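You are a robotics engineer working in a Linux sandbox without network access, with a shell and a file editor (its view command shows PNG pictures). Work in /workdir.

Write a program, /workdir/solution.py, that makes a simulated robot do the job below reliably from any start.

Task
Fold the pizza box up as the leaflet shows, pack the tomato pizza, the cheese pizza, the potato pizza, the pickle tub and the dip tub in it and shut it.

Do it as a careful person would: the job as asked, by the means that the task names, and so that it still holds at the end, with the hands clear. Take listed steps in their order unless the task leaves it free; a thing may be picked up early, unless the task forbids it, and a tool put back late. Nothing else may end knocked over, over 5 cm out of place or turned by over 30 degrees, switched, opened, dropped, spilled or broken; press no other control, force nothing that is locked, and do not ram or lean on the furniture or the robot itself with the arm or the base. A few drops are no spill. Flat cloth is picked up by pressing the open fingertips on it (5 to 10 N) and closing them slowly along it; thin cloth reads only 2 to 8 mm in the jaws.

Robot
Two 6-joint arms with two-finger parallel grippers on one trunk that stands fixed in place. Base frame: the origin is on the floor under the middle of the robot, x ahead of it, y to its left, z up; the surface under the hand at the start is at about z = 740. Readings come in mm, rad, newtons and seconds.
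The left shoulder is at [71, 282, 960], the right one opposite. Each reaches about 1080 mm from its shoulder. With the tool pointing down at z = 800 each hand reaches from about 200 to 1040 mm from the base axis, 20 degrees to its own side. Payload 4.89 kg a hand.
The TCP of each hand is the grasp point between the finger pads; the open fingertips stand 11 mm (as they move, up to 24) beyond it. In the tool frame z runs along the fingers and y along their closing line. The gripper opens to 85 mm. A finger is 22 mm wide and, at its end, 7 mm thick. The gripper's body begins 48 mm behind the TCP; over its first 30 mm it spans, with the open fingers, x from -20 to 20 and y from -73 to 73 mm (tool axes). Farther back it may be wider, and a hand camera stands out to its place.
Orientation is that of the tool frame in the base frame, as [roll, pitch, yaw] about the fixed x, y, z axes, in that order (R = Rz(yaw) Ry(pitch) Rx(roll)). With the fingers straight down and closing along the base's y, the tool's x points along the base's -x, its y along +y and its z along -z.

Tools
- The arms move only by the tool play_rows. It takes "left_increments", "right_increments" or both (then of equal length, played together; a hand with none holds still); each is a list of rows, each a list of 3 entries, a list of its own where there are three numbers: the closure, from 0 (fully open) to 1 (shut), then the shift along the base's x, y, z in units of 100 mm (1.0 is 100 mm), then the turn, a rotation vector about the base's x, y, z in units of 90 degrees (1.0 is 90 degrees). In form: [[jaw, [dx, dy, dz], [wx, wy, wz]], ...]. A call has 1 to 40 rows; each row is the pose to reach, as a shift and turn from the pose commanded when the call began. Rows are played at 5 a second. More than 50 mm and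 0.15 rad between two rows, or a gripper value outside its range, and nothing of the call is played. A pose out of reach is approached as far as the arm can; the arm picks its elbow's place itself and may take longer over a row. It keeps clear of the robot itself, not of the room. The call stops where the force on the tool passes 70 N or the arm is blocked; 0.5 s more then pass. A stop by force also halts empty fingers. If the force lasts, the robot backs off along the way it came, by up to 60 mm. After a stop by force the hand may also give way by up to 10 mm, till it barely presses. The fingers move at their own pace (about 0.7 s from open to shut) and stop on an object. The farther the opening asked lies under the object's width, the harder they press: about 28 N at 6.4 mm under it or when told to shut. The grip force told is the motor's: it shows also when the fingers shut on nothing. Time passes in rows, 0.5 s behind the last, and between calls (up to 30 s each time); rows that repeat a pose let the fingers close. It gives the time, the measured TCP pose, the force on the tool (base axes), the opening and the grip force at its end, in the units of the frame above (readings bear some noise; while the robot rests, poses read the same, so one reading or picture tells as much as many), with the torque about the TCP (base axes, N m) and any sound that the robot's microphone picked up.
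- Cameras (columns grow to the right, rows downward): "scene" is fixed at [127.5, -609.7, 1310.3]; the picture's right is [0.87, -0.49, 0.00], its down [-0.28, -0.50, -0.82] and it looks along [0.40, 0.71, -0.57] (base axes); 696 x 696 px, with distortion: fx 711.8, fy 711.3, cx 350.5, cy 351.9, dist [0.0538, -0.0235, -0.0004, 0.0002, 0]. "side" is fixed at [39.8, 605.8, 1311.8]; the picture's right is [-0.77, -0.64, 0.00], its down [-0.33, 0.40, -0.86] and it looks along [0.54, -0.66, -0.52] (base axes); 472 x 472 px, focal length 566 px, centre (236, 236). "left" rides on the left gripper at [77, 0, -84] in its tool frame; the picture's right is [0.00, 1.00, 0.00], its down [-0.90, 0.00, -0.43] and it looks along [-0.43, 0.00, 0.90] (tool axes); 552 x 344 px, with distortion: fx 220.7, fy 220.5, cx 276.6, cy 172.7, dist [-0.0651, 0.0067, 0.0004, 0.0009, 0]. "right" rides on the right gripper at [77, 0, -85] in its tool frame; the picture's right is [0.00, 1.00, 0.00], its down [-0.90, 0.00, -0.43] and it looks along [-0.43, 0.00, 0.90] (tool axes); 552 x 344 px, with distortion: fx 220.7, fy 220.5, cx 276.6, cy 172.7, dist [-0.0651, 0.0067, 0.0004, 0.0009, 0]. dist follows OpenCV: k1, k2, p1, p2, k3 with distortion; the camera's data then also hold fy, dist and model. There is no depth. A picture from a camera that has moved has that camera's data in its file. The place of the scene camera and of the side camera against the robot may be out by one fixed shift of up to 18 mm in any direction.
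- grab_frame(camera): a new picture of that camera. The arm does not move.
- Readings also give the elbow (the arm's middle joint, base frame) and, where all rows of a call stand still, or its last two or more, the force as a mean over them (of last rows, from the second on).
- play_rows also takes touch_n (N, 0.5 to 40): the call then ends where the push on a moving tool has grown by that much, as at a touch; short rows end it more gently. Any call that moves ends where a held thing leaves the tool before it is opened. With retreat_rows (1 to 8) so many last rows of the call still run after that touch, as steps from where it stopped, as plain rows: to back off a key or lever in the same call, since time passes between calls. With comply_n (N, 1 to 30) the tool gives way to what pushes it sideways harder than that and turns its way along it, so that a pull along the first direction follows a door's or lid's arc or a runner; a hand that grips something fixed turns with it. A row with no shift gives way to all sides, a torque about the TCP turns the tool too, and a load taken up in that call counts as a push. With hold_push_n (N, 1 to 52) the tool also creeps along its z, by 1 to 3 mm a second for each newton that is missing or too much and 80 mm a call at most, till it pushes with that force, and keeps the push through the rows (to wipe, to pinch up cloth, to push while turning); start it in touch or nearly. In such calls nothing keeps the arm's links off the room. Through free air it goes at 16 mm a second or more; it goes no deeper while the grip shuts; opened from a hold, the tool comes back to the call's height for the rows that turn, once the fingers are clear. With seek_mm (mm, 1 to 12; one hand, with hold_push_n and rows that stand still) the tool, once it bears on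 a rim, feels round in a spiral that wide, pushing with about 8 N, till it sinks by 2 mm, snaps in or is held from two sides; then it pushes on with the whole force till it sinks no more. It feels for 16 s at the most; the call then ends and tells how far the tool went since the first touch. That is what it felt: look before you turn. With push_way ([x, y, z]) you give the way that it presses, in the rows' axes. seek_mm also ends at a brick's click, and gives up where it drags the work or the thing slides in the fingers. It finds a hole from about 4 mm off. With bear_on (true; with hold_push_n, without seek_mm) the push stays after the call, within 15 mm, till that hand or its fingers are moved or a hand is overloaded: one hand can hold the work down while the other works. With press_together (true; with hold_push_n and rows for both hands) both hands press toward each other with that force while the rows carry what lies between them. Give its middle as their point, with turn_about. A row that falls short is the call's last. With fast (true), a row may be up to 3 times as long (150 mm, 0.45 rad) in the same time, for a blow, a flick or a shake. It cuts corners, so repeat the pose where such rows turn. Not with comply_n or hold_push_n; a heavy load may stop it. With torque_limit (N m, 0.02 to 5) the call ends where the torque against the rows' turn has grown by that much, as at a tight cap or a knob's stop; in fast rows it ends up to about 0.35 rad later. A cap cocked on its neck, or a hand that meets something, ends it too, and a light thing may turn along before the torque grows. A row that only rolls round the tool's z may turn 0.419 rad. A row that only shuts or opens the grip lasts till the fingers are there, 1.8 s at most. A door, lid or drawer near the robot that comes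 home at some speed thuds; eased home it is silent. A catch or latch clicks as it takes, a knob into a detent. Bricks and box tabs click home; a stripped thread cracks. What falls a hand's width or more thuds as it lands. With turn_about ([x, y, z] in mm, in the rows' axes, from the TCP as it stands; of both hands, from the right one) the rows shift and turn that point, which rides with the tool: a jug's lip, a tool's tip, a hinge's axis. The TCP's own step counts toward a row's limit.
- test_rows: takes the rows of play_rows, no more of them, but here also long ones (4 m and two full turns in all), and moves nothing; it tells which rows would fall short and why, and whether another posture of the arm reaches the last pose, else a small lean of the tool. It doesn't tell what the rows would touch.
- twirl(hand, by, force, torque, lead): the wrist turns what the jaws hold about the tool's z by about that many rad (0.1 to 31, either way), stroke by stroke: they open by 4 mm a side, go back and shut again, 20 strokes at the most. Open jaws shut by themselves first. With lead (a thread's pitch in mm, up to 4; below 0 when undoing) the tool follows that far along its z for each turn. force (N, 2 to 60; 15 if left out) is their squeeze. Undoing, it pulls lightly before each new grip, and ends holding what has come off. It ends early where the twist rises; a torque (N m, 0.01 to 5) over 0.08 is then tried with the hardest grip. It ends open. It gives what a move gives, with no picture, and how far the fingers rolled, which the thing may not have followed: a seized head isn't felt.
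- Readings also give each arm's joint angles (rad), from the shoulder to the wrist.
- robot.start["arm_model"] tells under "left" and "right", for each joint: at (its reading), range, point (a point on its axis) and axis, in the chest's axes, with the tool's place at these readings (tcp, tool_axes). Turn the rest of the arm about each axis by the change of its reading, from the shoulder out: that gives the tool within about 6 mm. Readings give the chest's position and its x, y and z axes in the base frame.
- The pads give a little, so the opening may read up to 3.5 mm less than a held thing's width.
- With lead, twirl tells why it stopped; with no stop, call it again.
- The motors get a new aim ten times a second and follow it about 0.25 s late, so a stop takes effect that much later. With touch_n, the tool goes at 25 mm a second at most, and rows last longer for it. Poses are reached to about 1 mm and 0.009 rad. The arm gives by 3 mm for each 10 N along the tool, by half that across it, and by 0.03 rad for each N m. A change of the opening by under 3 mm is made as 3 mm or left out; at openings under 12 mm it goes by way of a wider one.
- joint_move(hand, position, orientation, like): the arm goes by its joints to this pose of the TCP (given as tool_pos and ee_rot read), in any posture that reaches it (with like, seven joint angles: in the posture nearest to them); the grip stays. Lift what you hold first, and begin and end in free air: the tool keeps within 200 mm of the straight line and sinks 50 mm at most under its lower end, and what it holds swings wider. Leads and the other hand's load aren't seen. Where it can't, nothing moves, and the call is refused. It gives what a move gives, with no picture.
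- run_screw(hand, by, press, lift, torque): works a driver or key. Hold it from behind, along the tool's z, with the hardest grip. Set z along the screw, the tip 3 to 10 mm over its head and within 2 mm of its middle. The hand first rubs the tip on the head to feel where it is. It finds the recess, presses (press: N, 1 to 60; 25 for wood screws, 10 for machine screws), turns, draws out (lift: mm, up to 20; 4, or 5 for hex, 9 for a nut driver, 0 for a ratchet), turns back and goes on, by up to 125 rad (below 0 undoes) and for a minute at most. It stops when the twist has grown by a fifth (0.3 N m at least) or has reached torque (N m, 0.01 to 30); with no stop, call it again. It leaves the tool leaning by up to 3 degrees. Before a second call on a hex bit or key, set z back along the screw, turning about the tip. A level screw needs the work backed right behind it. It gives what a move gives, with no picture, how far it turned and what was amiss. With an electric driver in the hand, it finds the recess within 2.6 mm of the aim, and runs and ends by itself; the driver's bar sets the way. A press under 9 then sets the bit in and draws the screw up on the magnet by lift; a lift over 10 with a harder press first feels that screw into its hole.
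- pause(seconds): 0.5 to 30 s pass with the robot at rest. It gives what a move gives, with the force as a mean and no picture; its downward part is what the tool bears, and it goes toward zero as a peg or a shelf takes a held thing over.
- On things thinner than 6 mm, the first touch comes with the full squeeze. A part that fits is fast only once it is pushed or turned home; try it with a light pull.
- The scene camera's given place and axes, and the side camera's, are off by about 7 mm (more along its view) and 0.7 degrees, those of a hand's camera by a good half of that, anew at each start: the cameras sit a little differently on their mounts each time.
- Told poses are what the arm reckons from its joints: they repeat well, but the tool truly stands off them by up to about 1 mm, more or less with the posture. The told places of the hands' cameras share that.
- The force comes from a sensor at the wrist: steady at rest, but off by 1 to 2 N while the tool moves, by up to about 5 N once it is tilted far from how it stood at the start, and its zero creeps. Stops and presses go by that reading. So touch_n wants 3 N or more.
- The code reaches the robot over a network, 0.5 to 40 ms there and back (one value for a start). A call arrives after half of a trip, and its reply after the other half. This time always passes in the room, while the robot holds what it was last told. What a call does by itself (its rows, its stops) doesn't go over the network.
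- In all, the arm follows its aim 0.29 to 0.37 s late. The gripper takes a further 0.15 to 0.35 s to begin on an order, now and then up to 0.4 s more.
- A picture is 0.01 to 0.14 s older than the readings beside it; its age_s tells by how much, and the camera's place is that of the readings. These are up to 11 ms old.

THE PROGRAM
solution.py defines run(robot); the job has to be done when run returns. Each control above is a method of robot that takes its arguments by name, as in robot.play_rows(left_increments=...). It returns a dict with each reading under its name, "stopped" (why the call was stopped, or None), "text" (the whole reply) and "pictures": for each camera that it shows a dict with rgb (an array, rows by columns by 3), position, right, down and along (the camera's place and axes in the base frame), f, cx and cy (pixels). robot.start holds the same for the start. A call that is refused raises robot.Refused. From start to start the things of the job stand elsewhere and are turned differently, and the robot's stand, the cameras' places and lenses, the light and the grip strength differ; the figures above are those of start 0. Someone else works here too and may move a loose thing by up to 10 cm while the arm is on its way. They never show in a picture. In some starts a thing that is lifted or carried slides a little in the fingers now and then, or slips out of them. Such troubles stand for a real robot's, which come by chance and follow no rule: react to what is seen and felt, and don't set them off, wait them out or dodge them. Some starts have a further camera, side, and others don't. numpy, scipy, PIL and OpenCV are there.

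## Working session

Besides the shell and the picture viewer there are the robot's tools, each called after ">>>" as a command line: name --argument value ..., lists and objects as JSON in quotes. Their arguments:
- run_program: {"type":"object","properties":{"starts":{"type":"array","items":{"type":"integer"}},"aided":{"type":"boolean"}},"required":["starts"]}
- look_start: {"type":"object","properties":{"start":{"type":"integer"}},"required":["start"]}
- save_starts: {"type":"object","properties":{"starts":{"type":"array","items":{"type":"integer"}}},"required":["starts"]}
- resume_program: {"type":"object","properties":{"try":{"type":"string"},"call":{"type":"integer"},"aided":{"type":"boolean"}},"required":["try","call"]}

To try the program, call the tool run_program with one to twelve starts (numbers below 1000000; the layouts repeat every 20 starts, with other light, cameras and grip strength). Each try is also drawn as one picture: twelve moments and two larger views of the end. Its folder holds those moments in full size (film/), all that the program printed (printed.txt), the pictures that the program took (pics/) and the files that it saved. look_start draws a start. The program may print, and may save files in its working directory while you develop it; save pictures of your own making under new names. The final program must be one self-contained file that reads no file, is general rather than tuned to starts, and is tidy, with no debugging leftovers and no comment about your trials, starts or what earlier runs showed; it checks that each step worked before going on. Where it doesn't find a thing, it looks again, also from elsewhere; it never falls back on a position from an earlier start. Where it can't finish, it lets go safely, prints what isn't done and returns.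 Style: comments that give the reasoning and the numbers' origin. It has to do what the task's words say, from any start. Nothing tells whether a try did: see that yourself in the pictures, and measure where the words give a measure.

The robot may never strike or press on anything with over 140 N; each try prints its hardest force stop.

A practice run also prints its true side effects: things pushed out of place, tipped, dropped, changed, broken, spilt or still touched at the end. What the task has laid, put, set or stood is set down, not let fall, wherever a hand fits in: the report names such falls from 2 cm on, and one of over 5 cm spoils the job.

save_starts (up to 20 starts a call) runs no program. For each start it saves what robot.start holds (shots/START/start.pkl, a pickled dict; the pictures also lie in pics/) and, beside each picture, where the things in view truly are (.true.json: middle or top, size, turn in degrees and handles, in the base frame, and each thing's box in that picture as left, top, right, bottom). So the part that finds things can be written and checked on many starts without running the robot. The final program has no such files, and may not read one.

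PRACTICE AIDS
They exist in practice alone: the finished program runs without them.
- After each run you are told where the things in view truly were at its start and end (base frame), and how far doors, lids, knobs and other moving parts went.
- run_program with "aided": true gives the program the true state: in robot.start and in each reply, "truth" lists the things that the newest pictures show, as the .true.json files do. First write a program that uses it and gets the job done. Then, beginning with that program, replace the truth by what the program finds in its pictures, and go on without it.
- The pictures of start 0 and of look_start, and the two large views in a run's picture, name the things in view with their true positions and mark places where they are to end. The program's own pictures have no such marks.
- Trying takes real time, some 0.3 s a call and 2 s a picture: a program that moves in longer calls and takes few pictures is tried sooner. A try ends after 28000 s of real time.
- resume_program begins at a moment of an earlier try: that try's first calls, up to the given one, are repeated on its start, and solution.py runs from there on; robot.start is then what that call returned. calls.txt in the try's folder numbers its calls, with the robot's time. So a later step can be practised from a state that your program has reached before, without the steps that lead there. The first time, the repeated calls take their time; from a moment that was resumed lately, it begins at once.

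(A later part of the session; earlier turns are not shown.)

```bash
cd /workdir && ls -la . src dev && cat build.sh
```

```text
.:
total 100
drwxr-xr-x  9 agent agent  4096 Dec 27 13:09 .
drwxr-xr-x 22 root  root   4096 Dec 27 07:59 ..
drwxr-xr-x  2 agent agent  4096 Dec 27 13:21 __pycache__
-rwxr-xr-x  1 agent agent   175 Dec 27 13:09 build.sh
drwxr-xr-x  3 agent agent  4096 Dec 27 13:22 dev
drwxr-xr-x  2 agent agent  4096 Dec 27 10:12 pics
drwxr-xr-x 73 agent agent  4096 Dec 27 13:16 runs
drwxr-xr-x 82 agent agent  4096 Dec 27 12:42 shots
-rw-r--r--  1 agent agent 45785 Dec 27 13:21 solution.py
drwxr-xr-x  2 agent agent  4096 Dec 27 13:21 src
drwxr-xr-x  3 agent agent  4096 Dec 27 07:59 start0

dev:
total 88
drwxr-xr-x 3 agent agent 4096 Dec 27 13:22 .
drwxr-xr-x 9 agent agent 4096 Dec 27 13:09 ..
drwxr-xr-x 2 agent agent 4096 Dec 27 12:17 keep
-rw-r--r-- 1 agent agent 1172 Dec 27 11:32 layout.py
-rw-r--r-- 1 agent agent 2954 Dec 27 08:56 lib0.py
-rw-r--r-- 1 agent agent 4301 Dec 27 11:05 lib1.py
-rw-r--r-- 1 agent agent 1383 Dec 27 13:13 r_items.py
-rw-r--r-- 1 agent agent   85 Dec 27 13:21 r_tray.py
-rw-r--r-- 1 agent agent 5042 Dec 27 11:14 steps1.py
-rw-r--r-- 1 agent agent 1244 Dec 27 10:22 steps2.py
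-rw-r--r-- 1 agent agent 2852 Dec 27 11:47 steps3.py
-rw-r--r-- 1 agent agent 4453 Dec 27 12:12 steps4.py
-rw-r--r-- 1 agent agent 4312 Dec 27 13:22 stub.py
-rw-r--r-- 1 agent agent  407 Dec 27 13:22 stub_patch.py
-rw-r--r-- 1 agent agent 2212 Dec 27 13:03 t_cal.py
-rw-r--r-- 1 agent agent 1655 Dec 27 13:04 t_cal2.py
-rw-r--r-- 1 agent agent  696 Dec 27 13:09 t_find.py
-rw-r--r-- 1 agent agent 1566 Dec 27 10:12 vis.py

src:
total 64
drwxr-xr-x 2 agent agent  4096 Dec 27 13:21 .
drwxr-xr-x 9 agent agent  4096 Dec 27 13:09 ..
-rw-r--r-- 1 agent agent  5869 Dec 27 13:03 a_base.py
-rw-r--r-- 1 agent agent 11189 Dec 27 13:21 b_vision.py
-rw-r--r-- 1 agent agent  4047 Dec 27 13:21 d_arms.py
-rw-r--r-- 1 agent agent  7848 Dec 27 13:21 e_job.py
-rw-r--r-- 1 agent agent 12496 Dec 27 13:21 f_tray.py
-rw-r--r-- 1 agent agent  4251 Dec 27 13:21 z_debug.py
#!/bin/bash
# usage: build.sh [extra files appended for development]
cd /workdir; cat src/[a-y]_*.py "$@" > solution.py; python -m py_compile solution.py && wc -l solution.py
```

```bash
cd /workdir && cat src/a_base.py src/b_vision.py
```

```text
"""Fold a pizza box from its flat blank, pack three pizzas and two tubs, and shut it.

Units are mm, newtons, seconds and degrees.  Most places are given in the box frame: its origin is
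on the table under the middle of the base panel, y points to the lid, x to the side wall that is
nearer to the robot, z up.  The hand on the side of the front wall is the "front hand", the other
the "lid hand".  Everything is found with the two hand cameras, which first correct their own
mounting errors on the blank.
"""
import cv2
import numpy as np
from scipy.optimize import least_squares
from scipy.spatial.transform import Rotation

X, Y, Z = np.eye(3)
HANDS = ("left", "right")
TABLE = 740.0


class Trouble(Exception):
    """A step did not work."""


def sind(a):
    return np.sin(np.radians(a))


def cosd(a):
    return np.cos(np.radians(a))


def unit(v):
    v = np.asarray(v, float)
    return v / np.linalg.norm(v, axis=-1, keepdims=True)


def turn(axis, angle):
    return Rotation.from_rotvec(unit(axis) * np.radians(angle)).as_matrix()


def wrap(angle):
    return (angle + 180) % 360 - 180


# ------------------------------------------------------------------ the blank

CARD = 3.0  # thickness; the creases pivot in its middle
SIDE_HINGE, SIDE_EDGE, EAR_HINGE = 86.4, 136.0, 88.3
FRONT_HINGE, TOP_HINGE, INNER_HINGE, FRONT_EDGE = -91.6, -140.5, -147.4, -194.6
BACK_HINGE, LID_HINGE, FLAP_HINGE, FLAP_EDGE = 91.7, 140.7, 313.5, 354.0
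WING_HINGE, WING_EDGE = 82.0, 123.2
NEAR, FAR = 1, -1  # sign of box x


def panel_table():
    """name: (parent, a point of the crease, way out from the crease, outline), all lying flat.

    The outlines were measured in rectified pictures of the blank.
    """
    def strip(y0, w0, y1, w1):
        return [(-w0, y0), (w0, y0), (w1, y1), (-w1, y1)]

    panels = {
        "base": (None, None, None, strip(FRONT_HINGE, SIDE_HINGE, BACK_HINGE, SIDE_HINGE)),
        "front": ("base", FRONT_HINGE * Y, -Y, strip(FRONT_HINGE, 87.5, TOP_HINGE, 87.5)),
        "top": ("front", TOP_HINGE * Y, -Y, strip(TOP_HINGE, 84.5, INNER_HINGE, 84.5)),
        "inner": ("top", INNER_HINGE * Y, -Y, strip(INNER_HINGE, 84, FRONT_EDGE, 82)),
        "back": ("base", BACK_HINGE * Y, Y, strip(BACK_HINGE, 87.5, LID_HINGE, 87.5)),
        "lid": ("back", LID_HINGE * Y, Y, strip(LID_HINGE, WING_HINGE, FLAP_HINGE, WING_HINGE)),
        "flap": ("lid", FLAP_HINGE * Y, Y, strip(FLAP_HINGE, 77, FLAP_EDGE, 65)),
    }
    for s in (NEAR, FAR):
        def own(points):
            return [(s * x, y) for x, y in points]

        panels["side", s] = ("base", s * SIDE_HINGE * X, s * X, own(
            [(SIDE_HINGE, -EAR_HINGE), (SIDE_EDGE, -EAR_HINGE), (SIDE_EDGE, EAR_HINGE),
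             (SIDE_HINGE, EAR_HINGE)]))
        for t, end in ((-1, 149.0), (1, 144.0)):
            panels["ear", s, t] = (("side", s), t * EAR_HINGE * Y, t * Y, own(
                [(90, t * EAR_HINGE), (134, t * EAR_HINGE), (134, t * (end - 19.5)),
                 (125, t * end), (90, t * end)]))
        panels["wing", s] = ("lid", s * WING_HINGE * X, s * X, own(
            [(WING_HINGE, 147), (91, 150), (99, 155), (107, 163), (114, 172.5), (WING_EDGE, 191),
             (WING_EDGE, 291.5), (WING_HINGE, 307)]))
        panels["tab", s] = ("inner", FRONT_EDGE * Y, -Y, own(
            [(30, FRONT_EDGE), (66, FRONT_EDGE), (65, FRONT_EDGE - 2.6), (31, FRONT_EDGE - 2.6)]))
    return panels


PANELS = panel_table()


def panel_frames(folds):
    """Each panel's rigid move (R, t) from lying flat, for the crease angles in folds."""
    frames = {}
    for name, (parent, point, out, _) in PANELS.items():
        R, t = frames.get(parent, (np.eye(3), np.zeros(3)))
        if folds.get(name):
            Q, pivot = turn(np.cross(out, Z), folds[name]), point + Z * CARD / 2
            R, t = R @ Q, R @ (pivot - Q @ pivot) + t
        frames[name] = R, t
    return frames


def rim_points(outline, spacing=6.0):
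    """Points along an outline, kept off its corners, and the outline's direction at each."""
    corners = np.array([(x, y, 0.0) for x, y in outline])
    points, ways = [], []
    for a, b in zip(corners, np.roll(corners, -1, axis=0)):
        n = int(np.linalg.norm(b - a) / spacing)
        for share in (np.arange(n) + 1) / (n + 1):
            points.append(a + share * (b - a))
            ways.append(unit(b - a))
    return corners, np.array(points), np.array(ways)


RIMS = {name: rim_points(panel[3]) for name, panel in PANELS.items()}


def reach(opening):
    """How far the fingertips stand beyond the TCP: 11 mm open, 24 mm shut."""
    return float(np.interp(opening, [0, 20, 42.5, 65, 85], [23.9, 23.9, 22.3, 17.8, 10.7]))


def tool_axes(along, camera):
    """The tool's axes with the fingers along `along` and the camera on the side `camera`."""
    z = unit(along)
    x = unit(camera - z * np.dot(camera, z))
    return np.c_[x, np.cross(z, x), z]


class Box:
    """The box frame.  The blank is symmetric, so with the lid on the left the frame is mirrored."""

    def __init__(self, x, y, yaw, mirror=None):
        self.place = np.array([x, y, yaw], float)
        self.mirror = cosd(yaw) > 0 if mirror is None else mirror
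        self.origin = np.array([x, y, TABLE])
        self.axes = turn(Z, yaw) * [-1 if self.mirror else 1, 1, 1]

    def at(self, place):
        return Box(*place, mirror=self.mirror)

    def world(self, p):
        return np.asarray(p, float) @ self.axes.T + self.origin

    def local(self, p):
        return (np.asarray(p, float) - self.origin) @ self.axes

    def pose(self, tip, along=-Z, camera=X, opening=0.0, asked=None):
        """(TCP, axes, opening asked) that puts the middle between the fingertips at `tip`."""
        R = tool_axes(self.axes @ along, self.axes @ camera)
        return self.world(tip) - R[:, 2] * reach(opening), R, opening if asked is None else asked


# ------------------------------------------------------------------ seeing the box

class View:
    """A hand camera's picture.  mount corrects the told camera: a shift and a turn in its axes."""

    def __init__(self, picture, hand, mount):
        self.hand, self.mount = hand, mount
        self.rgb = np.asarray(picture["rgb"], np.float32)[..., :3]
        self.told = np.array(picture["position"], float)
        told_axes = np.array([picture[k] for k in ("right", "down", "along")], float).T
        self.told_axes = Rotation.from_matrix(told_axes).as_matrix()
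        self.focal = np.array([picture["f"], picture.get("fy", picture["f"])], float)
        self.centre = np.array([picture["cx"], picture["cy"]], float)
        self.lens = np.array(picture.get("dist", [0] * 5), float)
        # Table, floor and gripper all stay near or under the picture's upper middle brightness;
        # the black gripper is below 0.42 of it.
        self.black = 0.42 * np.percentile(self.rgb[..., 1], 70)

    def camera(self, mount=None):
        mount = self.mount if mount is None else mount
        tilt = Rotation.from_rotvec(np.radians(mount[3:])).as_matrix()
        return self.told + self.told_axes @ mount[:3], self.told_axes @ tilt

    def project(self, points, mount=None):
        position, axes = self.camera(mount)
        p = (points - position) @ axes
        depth = np.maximum(p[..., 2], 1.0)
        # The lens model only holds within the picture (1.7 focal lengths to a corner).
        x, y = (np.clip(p[..., k] / depth, -1.9, 1.9) for k in (0, 1))
        k1, k2, p1, p2, k3 = self.lens
        r = x * x + y * y
        gain = 1 + r * (k1 + r * (k2 + r * k3))
        bent = np.stack([x * gain + 2 * p1 * x * y + p2 * (r + 2 * x * x),
                         y * gain + 2 * p2 * x * y + p1 * (r + 2 * y * y)], -1)
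        return self.centre + self.focal * bent

    def onto(self, pixels, height):
        """Where the rays through the pixels reach that height."""
        K = np.array([[self.focal[0], 0, self.centre[0]], [0, self.focal[1], self.centre[1]], Z])
        flat = cv2.undistortPoints(np.reshape(pixels, (-1, 1, 2)).astype(float), K, self.lens)[:, 0]
        position, axes = self.camera()
        rays = np.c_[flat, np.ones(len(flat))] @ axes.T
        return position + rays * ((height - position[2]) / np.minimum(rays[:, 2], -0.05))[:, None]

    def colour(self, pixels):
        """Colours at an n x m x 2 array of pixels; black outside the picture."""
        pixels = pixels.astype(np.float32)
        return cv2.remap(self.rgb, pixels[..., 0], pixels[..., 1], cv2.INTER_LINEAR)

    def shows(self, pixels, margin):
        size = np.array(self.rgb.shape[1::-1])
        return np.all((pixels >= margin) & (pixels <= size - 1 - margin), axis=-1)


def tan_level(rgb):
    """Green over blue: about 0.3 higher on card than on the grey table, in light and in shade."""
    return np.log((rgb[..., 1] + 6) / (rgb[..., 2] + 6))


class Outline:
    """The points of the model's rims that lie on its outline in a view, with outward normals."""

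    def __init__(self, view, box, folds, ignore=()):
        self.view = view
        eye = box.local(view.camera()[0])
        cover = np.zeros(2 * np.array(view.rgb.shape[:2]), np.uint8)
        names, flats, pixels, normals = [], [], [], []
        for name, (R, t) in panel_frames(folds).items():
            corners, points, ways = RIMS[name]
            # Cut edges look dark, so the outline is that of the face turned to the camera.
            face = Z * (CARD if (eye - t) @ R[:, 2] > CARD / 2 else 0)
            rim, ahead, hull = (view.project(box.world((p + face) @ R.T + t))
                                for p in (points, points + ways, np.r_[corners, points]))
            cv2.fillConvexPoly(cover, cv2.convexHull(np.int32(16 * hull + 4)), 1, shift=3)
            if name not in ignore:
                normal = unit((ahead - rim) @ [[0, 1], [-1, 0]] + 1e-9)
                outward = np.sign(np.sum(normal * (rim - hull.mean(0)), 1))
                names += [name] * len(points)
                flats.append(points + face)
                pixels.append(rim)
                normals.append(normal * outward[:, None])
        flats, pixels, normals = map(np.concatenate, (flats, pixels, normals))
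        keep = view.shows(pixels, 8)
        for step, covered in ((-3, 1), (1.2, 0), (3, 0), (6, 0)):
            column, row = np.int32(2 * (pixels + step * normals) + 1).T
            keep &= cover[row.clip(0, len(cover) - 1), column.clip(0, cover.shape[1] - 1)] == covered
        self.panel = np.array([list(PANELS).index(name) for name in names])[keep]
        self.flats, self.pixels, self.normals = flats[keep], pixels[keep], normals[keep]

    def points(self, frames):
        R, t = (np.array(part)[self.panel] for part in zip(*frames.values()))
        return np.einsum("nij,nj->ni", R, self.flats) + t

    def find_edges(self, radius):
        """Search along each normal for the step from card to anything else but the gripper."""
        view, count = self.view, len(self.pixels)
        self.found, self.hidden = np.zeros(count, bool), np.zeros(count, bool)
        self.edges = self.pixels
        if not count:
            return
        steps = np.arange(-radius - 4, radius + 4.1, 0.5)
        line = self.pixels[:, None] + steps[:, None] * self.normals[:, None]
        across = self.normals[:, None, ::-1] * [1, -1]
        rgb = np.mean([view.colour(line + k * across) for k in (-1, 0, 1)], 0)
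        # The two sides of a step are judged 1.5 to 4 pixels from it, beyond the lens's blur.
        bands = np.lib.stride_tricks.sliding_window_view(rgb, 6, axis=1).mean(-1)
        inner, outer = bands[:, :-11], bands[:, 11:]
        clear = (outer[..., 1] > view.black) & (inner[..., 0] > 0.6 * view.black)
        contrast = np.where(clear, tan_level(inner) - tan_level(outer), 0)
        best = np.argmax(contrast * (1 - 0.3 * np.abs(steps[8:-8]) / radius), 1)
        rows = np.arange(count)
        # The share of card in each pixel, summed across the step, gives its place within a pixel.
        grey = (outer[rows, best, 1] + 6) / (outer[rows, best, 2] + 6)
        window = rgb[rows[:, None], best[:, None] + np.arange(17)] + 6
        tan = window[..., 1] - grey[:, None] * window[..., 2]
        share = np.clip(tan / np.maximum(tan[:, :5].mean(1), 1)[:, None], 0, 1)
        offset = steps[best + 2] - 0.1 + 0.5 * share[:, 2:15].sum(1)
        self.edges = self.pixels + offset[:, None] * self.normals
        self.found = contrast[rows, best] > 0.09
        self.hidden = ~clear[:, len(clear[0]) // 2]


def search_box(views, box, folds, span, swing, step, ignore=()):
    """The box's place, within `span` mm and `swing` degrees, where card best fills the outline.

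    Each outline point gives a pair of probes, one `step` inside and one outside of it.
    """
    shifts = np.arange(-span, span + 1e-6, step / 2)
    turns = np.arange(-swing, swing + 1e-6, step / 5)  # moves the farthest corner by about a step
    grid = np.stack(np.meshgrid(shifts, shifts, [0.0], indexing="ij"), -1).reshape(-1, 3)
    score = np.zeros((len(turns), len(grid)))
    for view in views:
        rim = Outline(view, box, folds, ignore)
        every = max(1, len(rim.pixels) // 70)
        points = box.world(rim.points(panel_frames(folds)))[::every]
        if len(points) < 10:
            continue
        ways = unit(view.onto((rim.pixels + rim.normals)[::every], points[:, 2]) - points)
        smooth = cv2.GaussianBlur(view.rgb, (0, 0), 1.5)
        level = np.where(smooth[..., 0] > 0.8 * view.black, tan_level(smooth), np.nan)
        for k, angle in enumerate(turns):
            inside, outside = (
                cv2.remap(level, view.project(
                    (points + side * step * ways - box.origin) @ turn(Z, angle).T
                    + box.origin + grid[:, None]).astype(np.float32), None,
                    cv2.INTER_NEAREST, borderValue=np.nan) for side in (-1, 1))
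            score[k] += np.nansum(np.clip(inside - outside, -0.2, 0.2), 1)
    k, cell = np.unravel_index(np.argmax(score), score.shape)
    return box.at(box.place + [*grid[cell, :2], turns[k]])


class Fit:
    """Fit the box's place, some crease angles and, if asked, the cameras' mounts to outlines.

    free maps each crease to be measured to how far (degrees) it may be from its value in folds.
    """

    def __init__(self, views, box, folds, free=None, ignore=(), mounts=False, loose=(20, 20, 8),
                 radii=(9, 6, 4, 3, 2.5)):
        free = free or {}
        hands = sorted({view.hand for view in views}) if mounts else []
        start = np.r_[box.place, [folds.get(name, 0.0) for name in free], np.zeros(6 * len(hands))]
        # The task gives the hand cameras' errors as about 4 mm (more along the view), 0.4 degrees.
        spread = np.r_[loose, list(free.values()), [4, 4, 8, 0.4, 0.4, 0.4] * len(hands)]
        told = {view.hand: view.mount for view in views}

        def unpack(v):
            fixes = dict(zip(hands, v[3 + len(free):].reshape(-1, 6)))
            return box.at(v[:3]), {**folds, **dict(zip(free, v[3:]))}, {**told, **fixes}

        def misses(v):
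            there, angles, fixes = unpack(v)
            frames = panel_frames(angles)
            return [np.sum(rim.normals * (rim.view.project(
                there.world(rim.points(frames)), fixes[rim.view.hand]) - rim.edges), 1)
                for rim in rims]

        def cost(v):
            seen = np.concatenate([m[rim.found] for m, rim in zip(misses(v), rims)])
            # Cauchy weights: a false edge (food, the other arm) counts for next to nothing.
            seen = np.sign(seen) * scale * np.sqrt(np.log1p((seen / scale) ** 2))
            return np.r_[seen, 2 * (v - start) / spread]

        v = start
        for radius in radii:
            self.box, self.folds, self.mounts = unpack(v)
            for view in views:
                view.mount = self.mounts[view.hand]
            rims = [Outline(view, self.box, self.folds, ignore) for view in views]
            for rim in rims:
                rim.find_edges(radius)
            scale = radius / 4
            result = least_squares(cost, v, x_scale=spread, max_nfev=12, ftol=1e-4)
            v = result.x
        self.box, self.folds, self.mounts = unpack(v)
        self.rims, self.misses = rims, misses(v)
        self.on = np.concatenate([rim.found & (np.abs(m) < 1.5) for m, rim in zip(self.misses, rims)])
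        self.open = self.on | ~np.concatenate([rim.hidden for rim in rims])
        self.panel = np.concatenate([rim.panel for rim in rims])
        self.doubt = dict(zip(["x", "y", "yaw", *free], 2 * np.sqrt(np.diag(
            np.linalg.inv(result.jac.T @ result.jac)))))

    def support(self, *names):
        """How many outline points (of these panels) lie on an edge, and their share of those in sight."""
        own = np.isin(self.panel, [list(PANELS).index(name) for name in names or PANELS])
        on = int(np.sum(self.on & own))
        return on, on / max(1, np.sum(self.open & own))

    def score(self):
        return 2 * np.sum(self.on) - np.sum(self.open)
```

```bash
cd /workdir && cat src/d_arms.py src/e_job.py
```

```text
# ------------------------------------------------------------------ moving the arms

SAME = (None, None, None)  # a waypoint that repeats the one before it: 0.2 s of waiting


class Arms:
    """Turns waypoints (TCP, axes, opening; None keeps the last value) into rows."""

    def __init__(self, robot):
        self.robot, self.reply, self.aim, self.clicks = robot, robot.start, {}, 0
        for hand in HANDS:
            opening = self.opening(hand)
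            self.aim[hand] = (None, None, 0.0 if opening < 12 else min(opening, 85.0))
            self.sync(hand)

    def measured(self, hand):
        axes = Rotation.from_euler("xyz", self.reply[hand + "_ee_rot"]).as_matrix()
        return np.array(self.reply[hand + "_tool_pos"], float), axes

    def opening(self, hand):
        return self.reply[hand + "_width"]

    def force(self, hand):
        return np.array(self.reply[hand + "_ft_force"], float)

    def tip(self, hand):
        position, axes = self.measured(hand)
        return position + axes[:, 2] * reach(self.opening(hand))

    def sync(self, hand):
        """Rows count from the pose last commanded; after a stop, that is where the hand is."""
        self.aim[hand] = (*self.measured(hand), self.aim[hand][2])

    def rows(self, paths, step, swing):
        """Poses for each hand, at most `step` mm and `swing` degrees apart."""
        rows = {hand: [self.aim[hand]] for hand in paths}
        for k in range(max(map(len, paths.values()))):
            legs = {}
            for hand, path in paths.items():
                old = rows[hand][-1]
                way = tuple(path[k]) + SAME if k < len(path) else SAME
                p, R, w = (b if a is None else a for a, b in zip(way, old))
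                legs[hand] = old, p - old[0], Rotation.from_matrix(R @ old[1].T).as_rotvec(), w - old[2]
            count = int(np.ceil(max(max(np.linalg.norm(dp) / step, np.degrees(np.linalg.norm(dr)) / swing)
                                    for _, dp, dr, _ in legs.values()))) or 1
            for hand, ((p, R, w), dp, dr, dw) in legs.items():
                rows[hand] += [(p + u * dp, Rotation.from_rotvec(u * dr).as_matrix() @ R, w + u * dw)
                               for u in (np.arange(count) + 1) / count]
        return {hand: poses[1:] for hand, poses in rows.items()}

    def increments(self, rows):
        return {hand + "_increments": [
            [float(np.clip(1 - w / 85, 0, 1)), ((p - self.aim[hand][0]) / 100).tolist(),
             (Rotation.from_matrix(R @ self.aim[hand][1].T).as_rotvec() / (np.pi / 2)).tolist()]
            for p, R, w in poses] for hand, poses in rows.items()}

    def move(self, paths, step=45.0, swing=8.0, **options):
        """Play the paths together.  Returns "touch" or "lost" if that ended them, else None."""
        rows = self.rows(paths, step, swing)
        for first in range(0, len(next(iter(rows.values()))), 40):
            part = {hand: poses[first:first + 40] for hand, poses in rows.items()}
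            try:
                self.reply = self.robot.play_rows(**self.increments(part), **options)
            except self.robot.Refused as refusal:
                raise Trouble(f"a move was refused: {refusal}")
            self.aim.update({hand: poses[-1] for hand, poses in part.items()})
            self.clicks += self.reply["text"].count("click")
            stopped = self.reply["stopped"] or ""
            short = "out of reach" in self.reply["text"]
            if stopped or short or "hold_push_n" in options:
                for hand in paths:
                    self.sync(hand)
            if "as much" in stopped:
                return "touch"
            if "held thing" in stopped:
                return "lost"
            if stopped or short:
                raise Trouble(f"a move stopped: {stopped or 'out of reach'}")
        return None

    def go(self, hand, *path, **options):
        return self.move({hand: path}, **options)

    def pause(self, seconds):
        self.reply = self.robot.pause(seconds=seconds)


# ------------------------------------------------------------------ the job

DOWN = tool_axes(-Z, -X)  # fingers down, camera on the robot's side


def side_of(hand):
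    return 1 if hand == "left" else -1


def other(hand):
    return HANDS[1 - HANDS.index(hand)]


class Hands:
    """What both hands do again and again: look, hold the box, let go."""

    def __init__(self, robot):
        self.robot, self.arms = robot, Arms(robot)
        self.mounts = {hand: np.zeros(6) for hand in HANDS}
        self.box, self.folds = None, {}
        self.front = self.lid = self.holder = None
        self.hold_push, self.hold_zero, self.clamped = 0.0, np.zeros(3), False

    def view(self, hand):
        return View(self.robot.grab_frame(camera=hand)["pictures"][hand], hand, self.mounts[hand])

    def end(self, hand):
        """The sign of box y at this hand's end of the box."""
        return 1 if hand == self.lid else -1

    def tip(self, hand):
        return self.box.local(self.arms.tip(hand))

    def force(self, hand):
        return self.arms.force(hand) @ self.box.axes

    def find_blank(self):
        """Search the table from above; if the blank is not there, from two other places."""
        for x, y in ((430, 190), (560, 190), (430, 380)):
            self.arms.move({h: [(np.array([x, side_of(h) * y, TABLE + 330]), DOWN, 85.0)] for h in HANDS})
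            views = [self.view(hand) for hand in HANDS]
            # It is 550 mm long, so it lies roughly along the table's edge, either way round.
            fits = []
            for yaw in (0, 180):
                box = search_box(views, Box(x + 50, 0, yaw), {}, 260, 48, 20)
                fits.append(Fit(views, search_box(views, box, {}, 24, 5, 8), {}, mounts=True))
            fit = max(fits, key=Fit.support)
            count, share = fit.support()
            if count > 120 and share > 0.7:
                self.box = fit.box
                self.front, self.lid = HANDS[::-1] if fit.box.mirror else HANDS
                return views
        raise Trouble("the blank was not found")

    def survey(self):
        """Find the blank, then calibrate both cameras on it.

        Seen with the tool turned a quarter either way, a camera's shift on its mount moves the
        blank in opposite ways, which tells it apart from the blank's own place.
        """
        views = self.find_blank()
        for camera, x, inset, z in ((1, 0, 0, 220), (0, 30, 10, 140), (-1, 0, -45, 200)):
            self.arms.move({hand: [self.box.pose(
                (x, 95 + self.end(hand) * (175 - inset), z),
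                camera=camera * self.end(hand) * Y if camera else X, opening=85.0)] for hand in HANDS})
            views += [self.view(hand) for hand in HANDS]
        fit = Fit(views, self.box, {}, mounts=True)
        if fit.support()[1] < 0.75:
            raise Trouble("the pictures of the blank do not agree")
        self.box, self.mounts = fit.box, fit.mounts

    def raised(self, hand, height):
        """The waypoint straight above the hand at which its fingertips are at least that high."""
        p, R, opening = self.arms.aim[hand]
        return (p + Z * max(0.0, TABLE + height - p[2] - R[2, 2] * reach(opening)),)

    def see(self, views, guesses=({},), free=None, **options):
        """Place the box in the pictures; of several guesses at its creases, keep the best."""
        box = self.box
        for _ in range(2):
            fit = max((Fit(views, box, {**self.folds, **guess}, free, **options) for guess in guesses),
                      key=Fit.score)
            count, share = fit.support()
            if count >= 35 and share > 0.6:
                self.box, self.folds = fit.box, fit.folds
                return fit
            # Someone may have moved it by up to 100 mm.
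            box = search_box(views, self.box, {**self.folds, **guesses[0]}, 110, 20, 10)
        raise Trouble("the box was not recognised")

    def look(self, hand, spots, guesses=({},), free=None, **options):
        """Look down on the box from a spot (box frame); if that fails, also from the next one."""
        views = []
        for spot in spots:
            self.arms.go(hand, self.raised(hand, spot[2] - 90), self.box.pose(spot, opening=85.0))
            self.arms.sync(hand)
            views.append(self.view(hand))
            try:
                return self.see(views, guesses, free, **options)
            except Trouble:
                continue
        raise Trouble("the box was not recognised")

    def withdraw(self, hand, height=200):
        """Up and back to the hand's own end of the box, out of the other hand's way."""
        self.arms.go(hand, self.raised(hand, 100),
                     self.box.pose((0, 60 + self.end(hand) * 270, height)))

    def hold(self, hand, y=20, tilt=30, push=45):
        """Press the base onto the table with shut fingers, leaning away from the other hand."""
        if self.holder == hand:
            return
        if self.holder:
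            was = self.holder
            self.release()
            self.withdraw(was)
        t = self.end(hand)
        along = np.array([0, -t * sind(tilt), -cosd(tilt)])
        self.arms.go(hand, self.raised(hand, 110), self.box.pose((0, t * y, 100), along),
                     self.box.pose((0, t * y, 8), along))
        self.holder, self.hold_push, self.hold_zero = hand, push, self.force(hand)
        self.bear([SAME] * 6)
        if (self.force(hand) - self.hold_zero)[2] < 0.6 * push or abs(self.tip(hand)[2] - 6) > 6:
            raise Trouble("the base is not held")

    def bear(self, path):
        self.arms.go(self.holder, *path, step=3, hold_push_n=self.hold_push, bear_on=True,
                     push_way=[0, 0, -1])

    def brace(self, force):
        """Let the holder push the base sideways against a load to come.

        The arm is far softer (0.35 mm a newton) than the table's grip on the card, so without
        this the table would carry all of the load, and the card would creep.
        """
        for _ in range(2):
            lacking = (force + self.force(self.holder) - self.hold_zero) * [1, 1, 0]
            if np.linalg.norm(lacking) < 3:
                return
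            self.bear([(self.arms.aim[self.holder][0] + self.box.axes @ lacking * 0.35,), SAME])

    def release(self):
        if self.holder:
            self.brace(np.zeros(3))  # a braced finger would drag the box as it lifts
            hand, self.holder = self.holder, None
            self.arms.go(hand, (self.arms.aim[hand][0] + 40 * Z,))
            self.arms.sync(hand)

    def let_go(self):
        """After trouble: open on any card, back off along the fingers, and rise."""
        self.holder, self.clamped = None, False
        for hand in (self.lid or "right", self.front or "left"):
            try:
                self.arms.sync(hand)
                p, R, opening = self.arms.aim[hand]
                if 1.5 < self.arms.opening(hand) < 15:
                    self.arms.go(hand, (p, R, 30.0), SAME)
                self.arms.go(hand, (p - 45 * R[:, 2],))
                self.arms.go(hand, self.raised(hand, 230))
                self.arms.sync(hand)
                if self.box:
                    self.withdraw(hand, 280)
            except Trouble as trouble:
                print(f"The {hand} hand did not get clear: {trouble}.")

    def until(self, what, done, act, tries=4):
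        """Act till the check says done; after trouble, let go and look anew."""
        for attempt in range(tries + 1):
            try:
                if done():
                    return
                if attempt < tries:
                    act(attempt)
            except Trouble as trouble:
                print(f"While trying to {what}: {trouble}.")
                self.let_go()
        raise Trouble(f"could not {what}")
```

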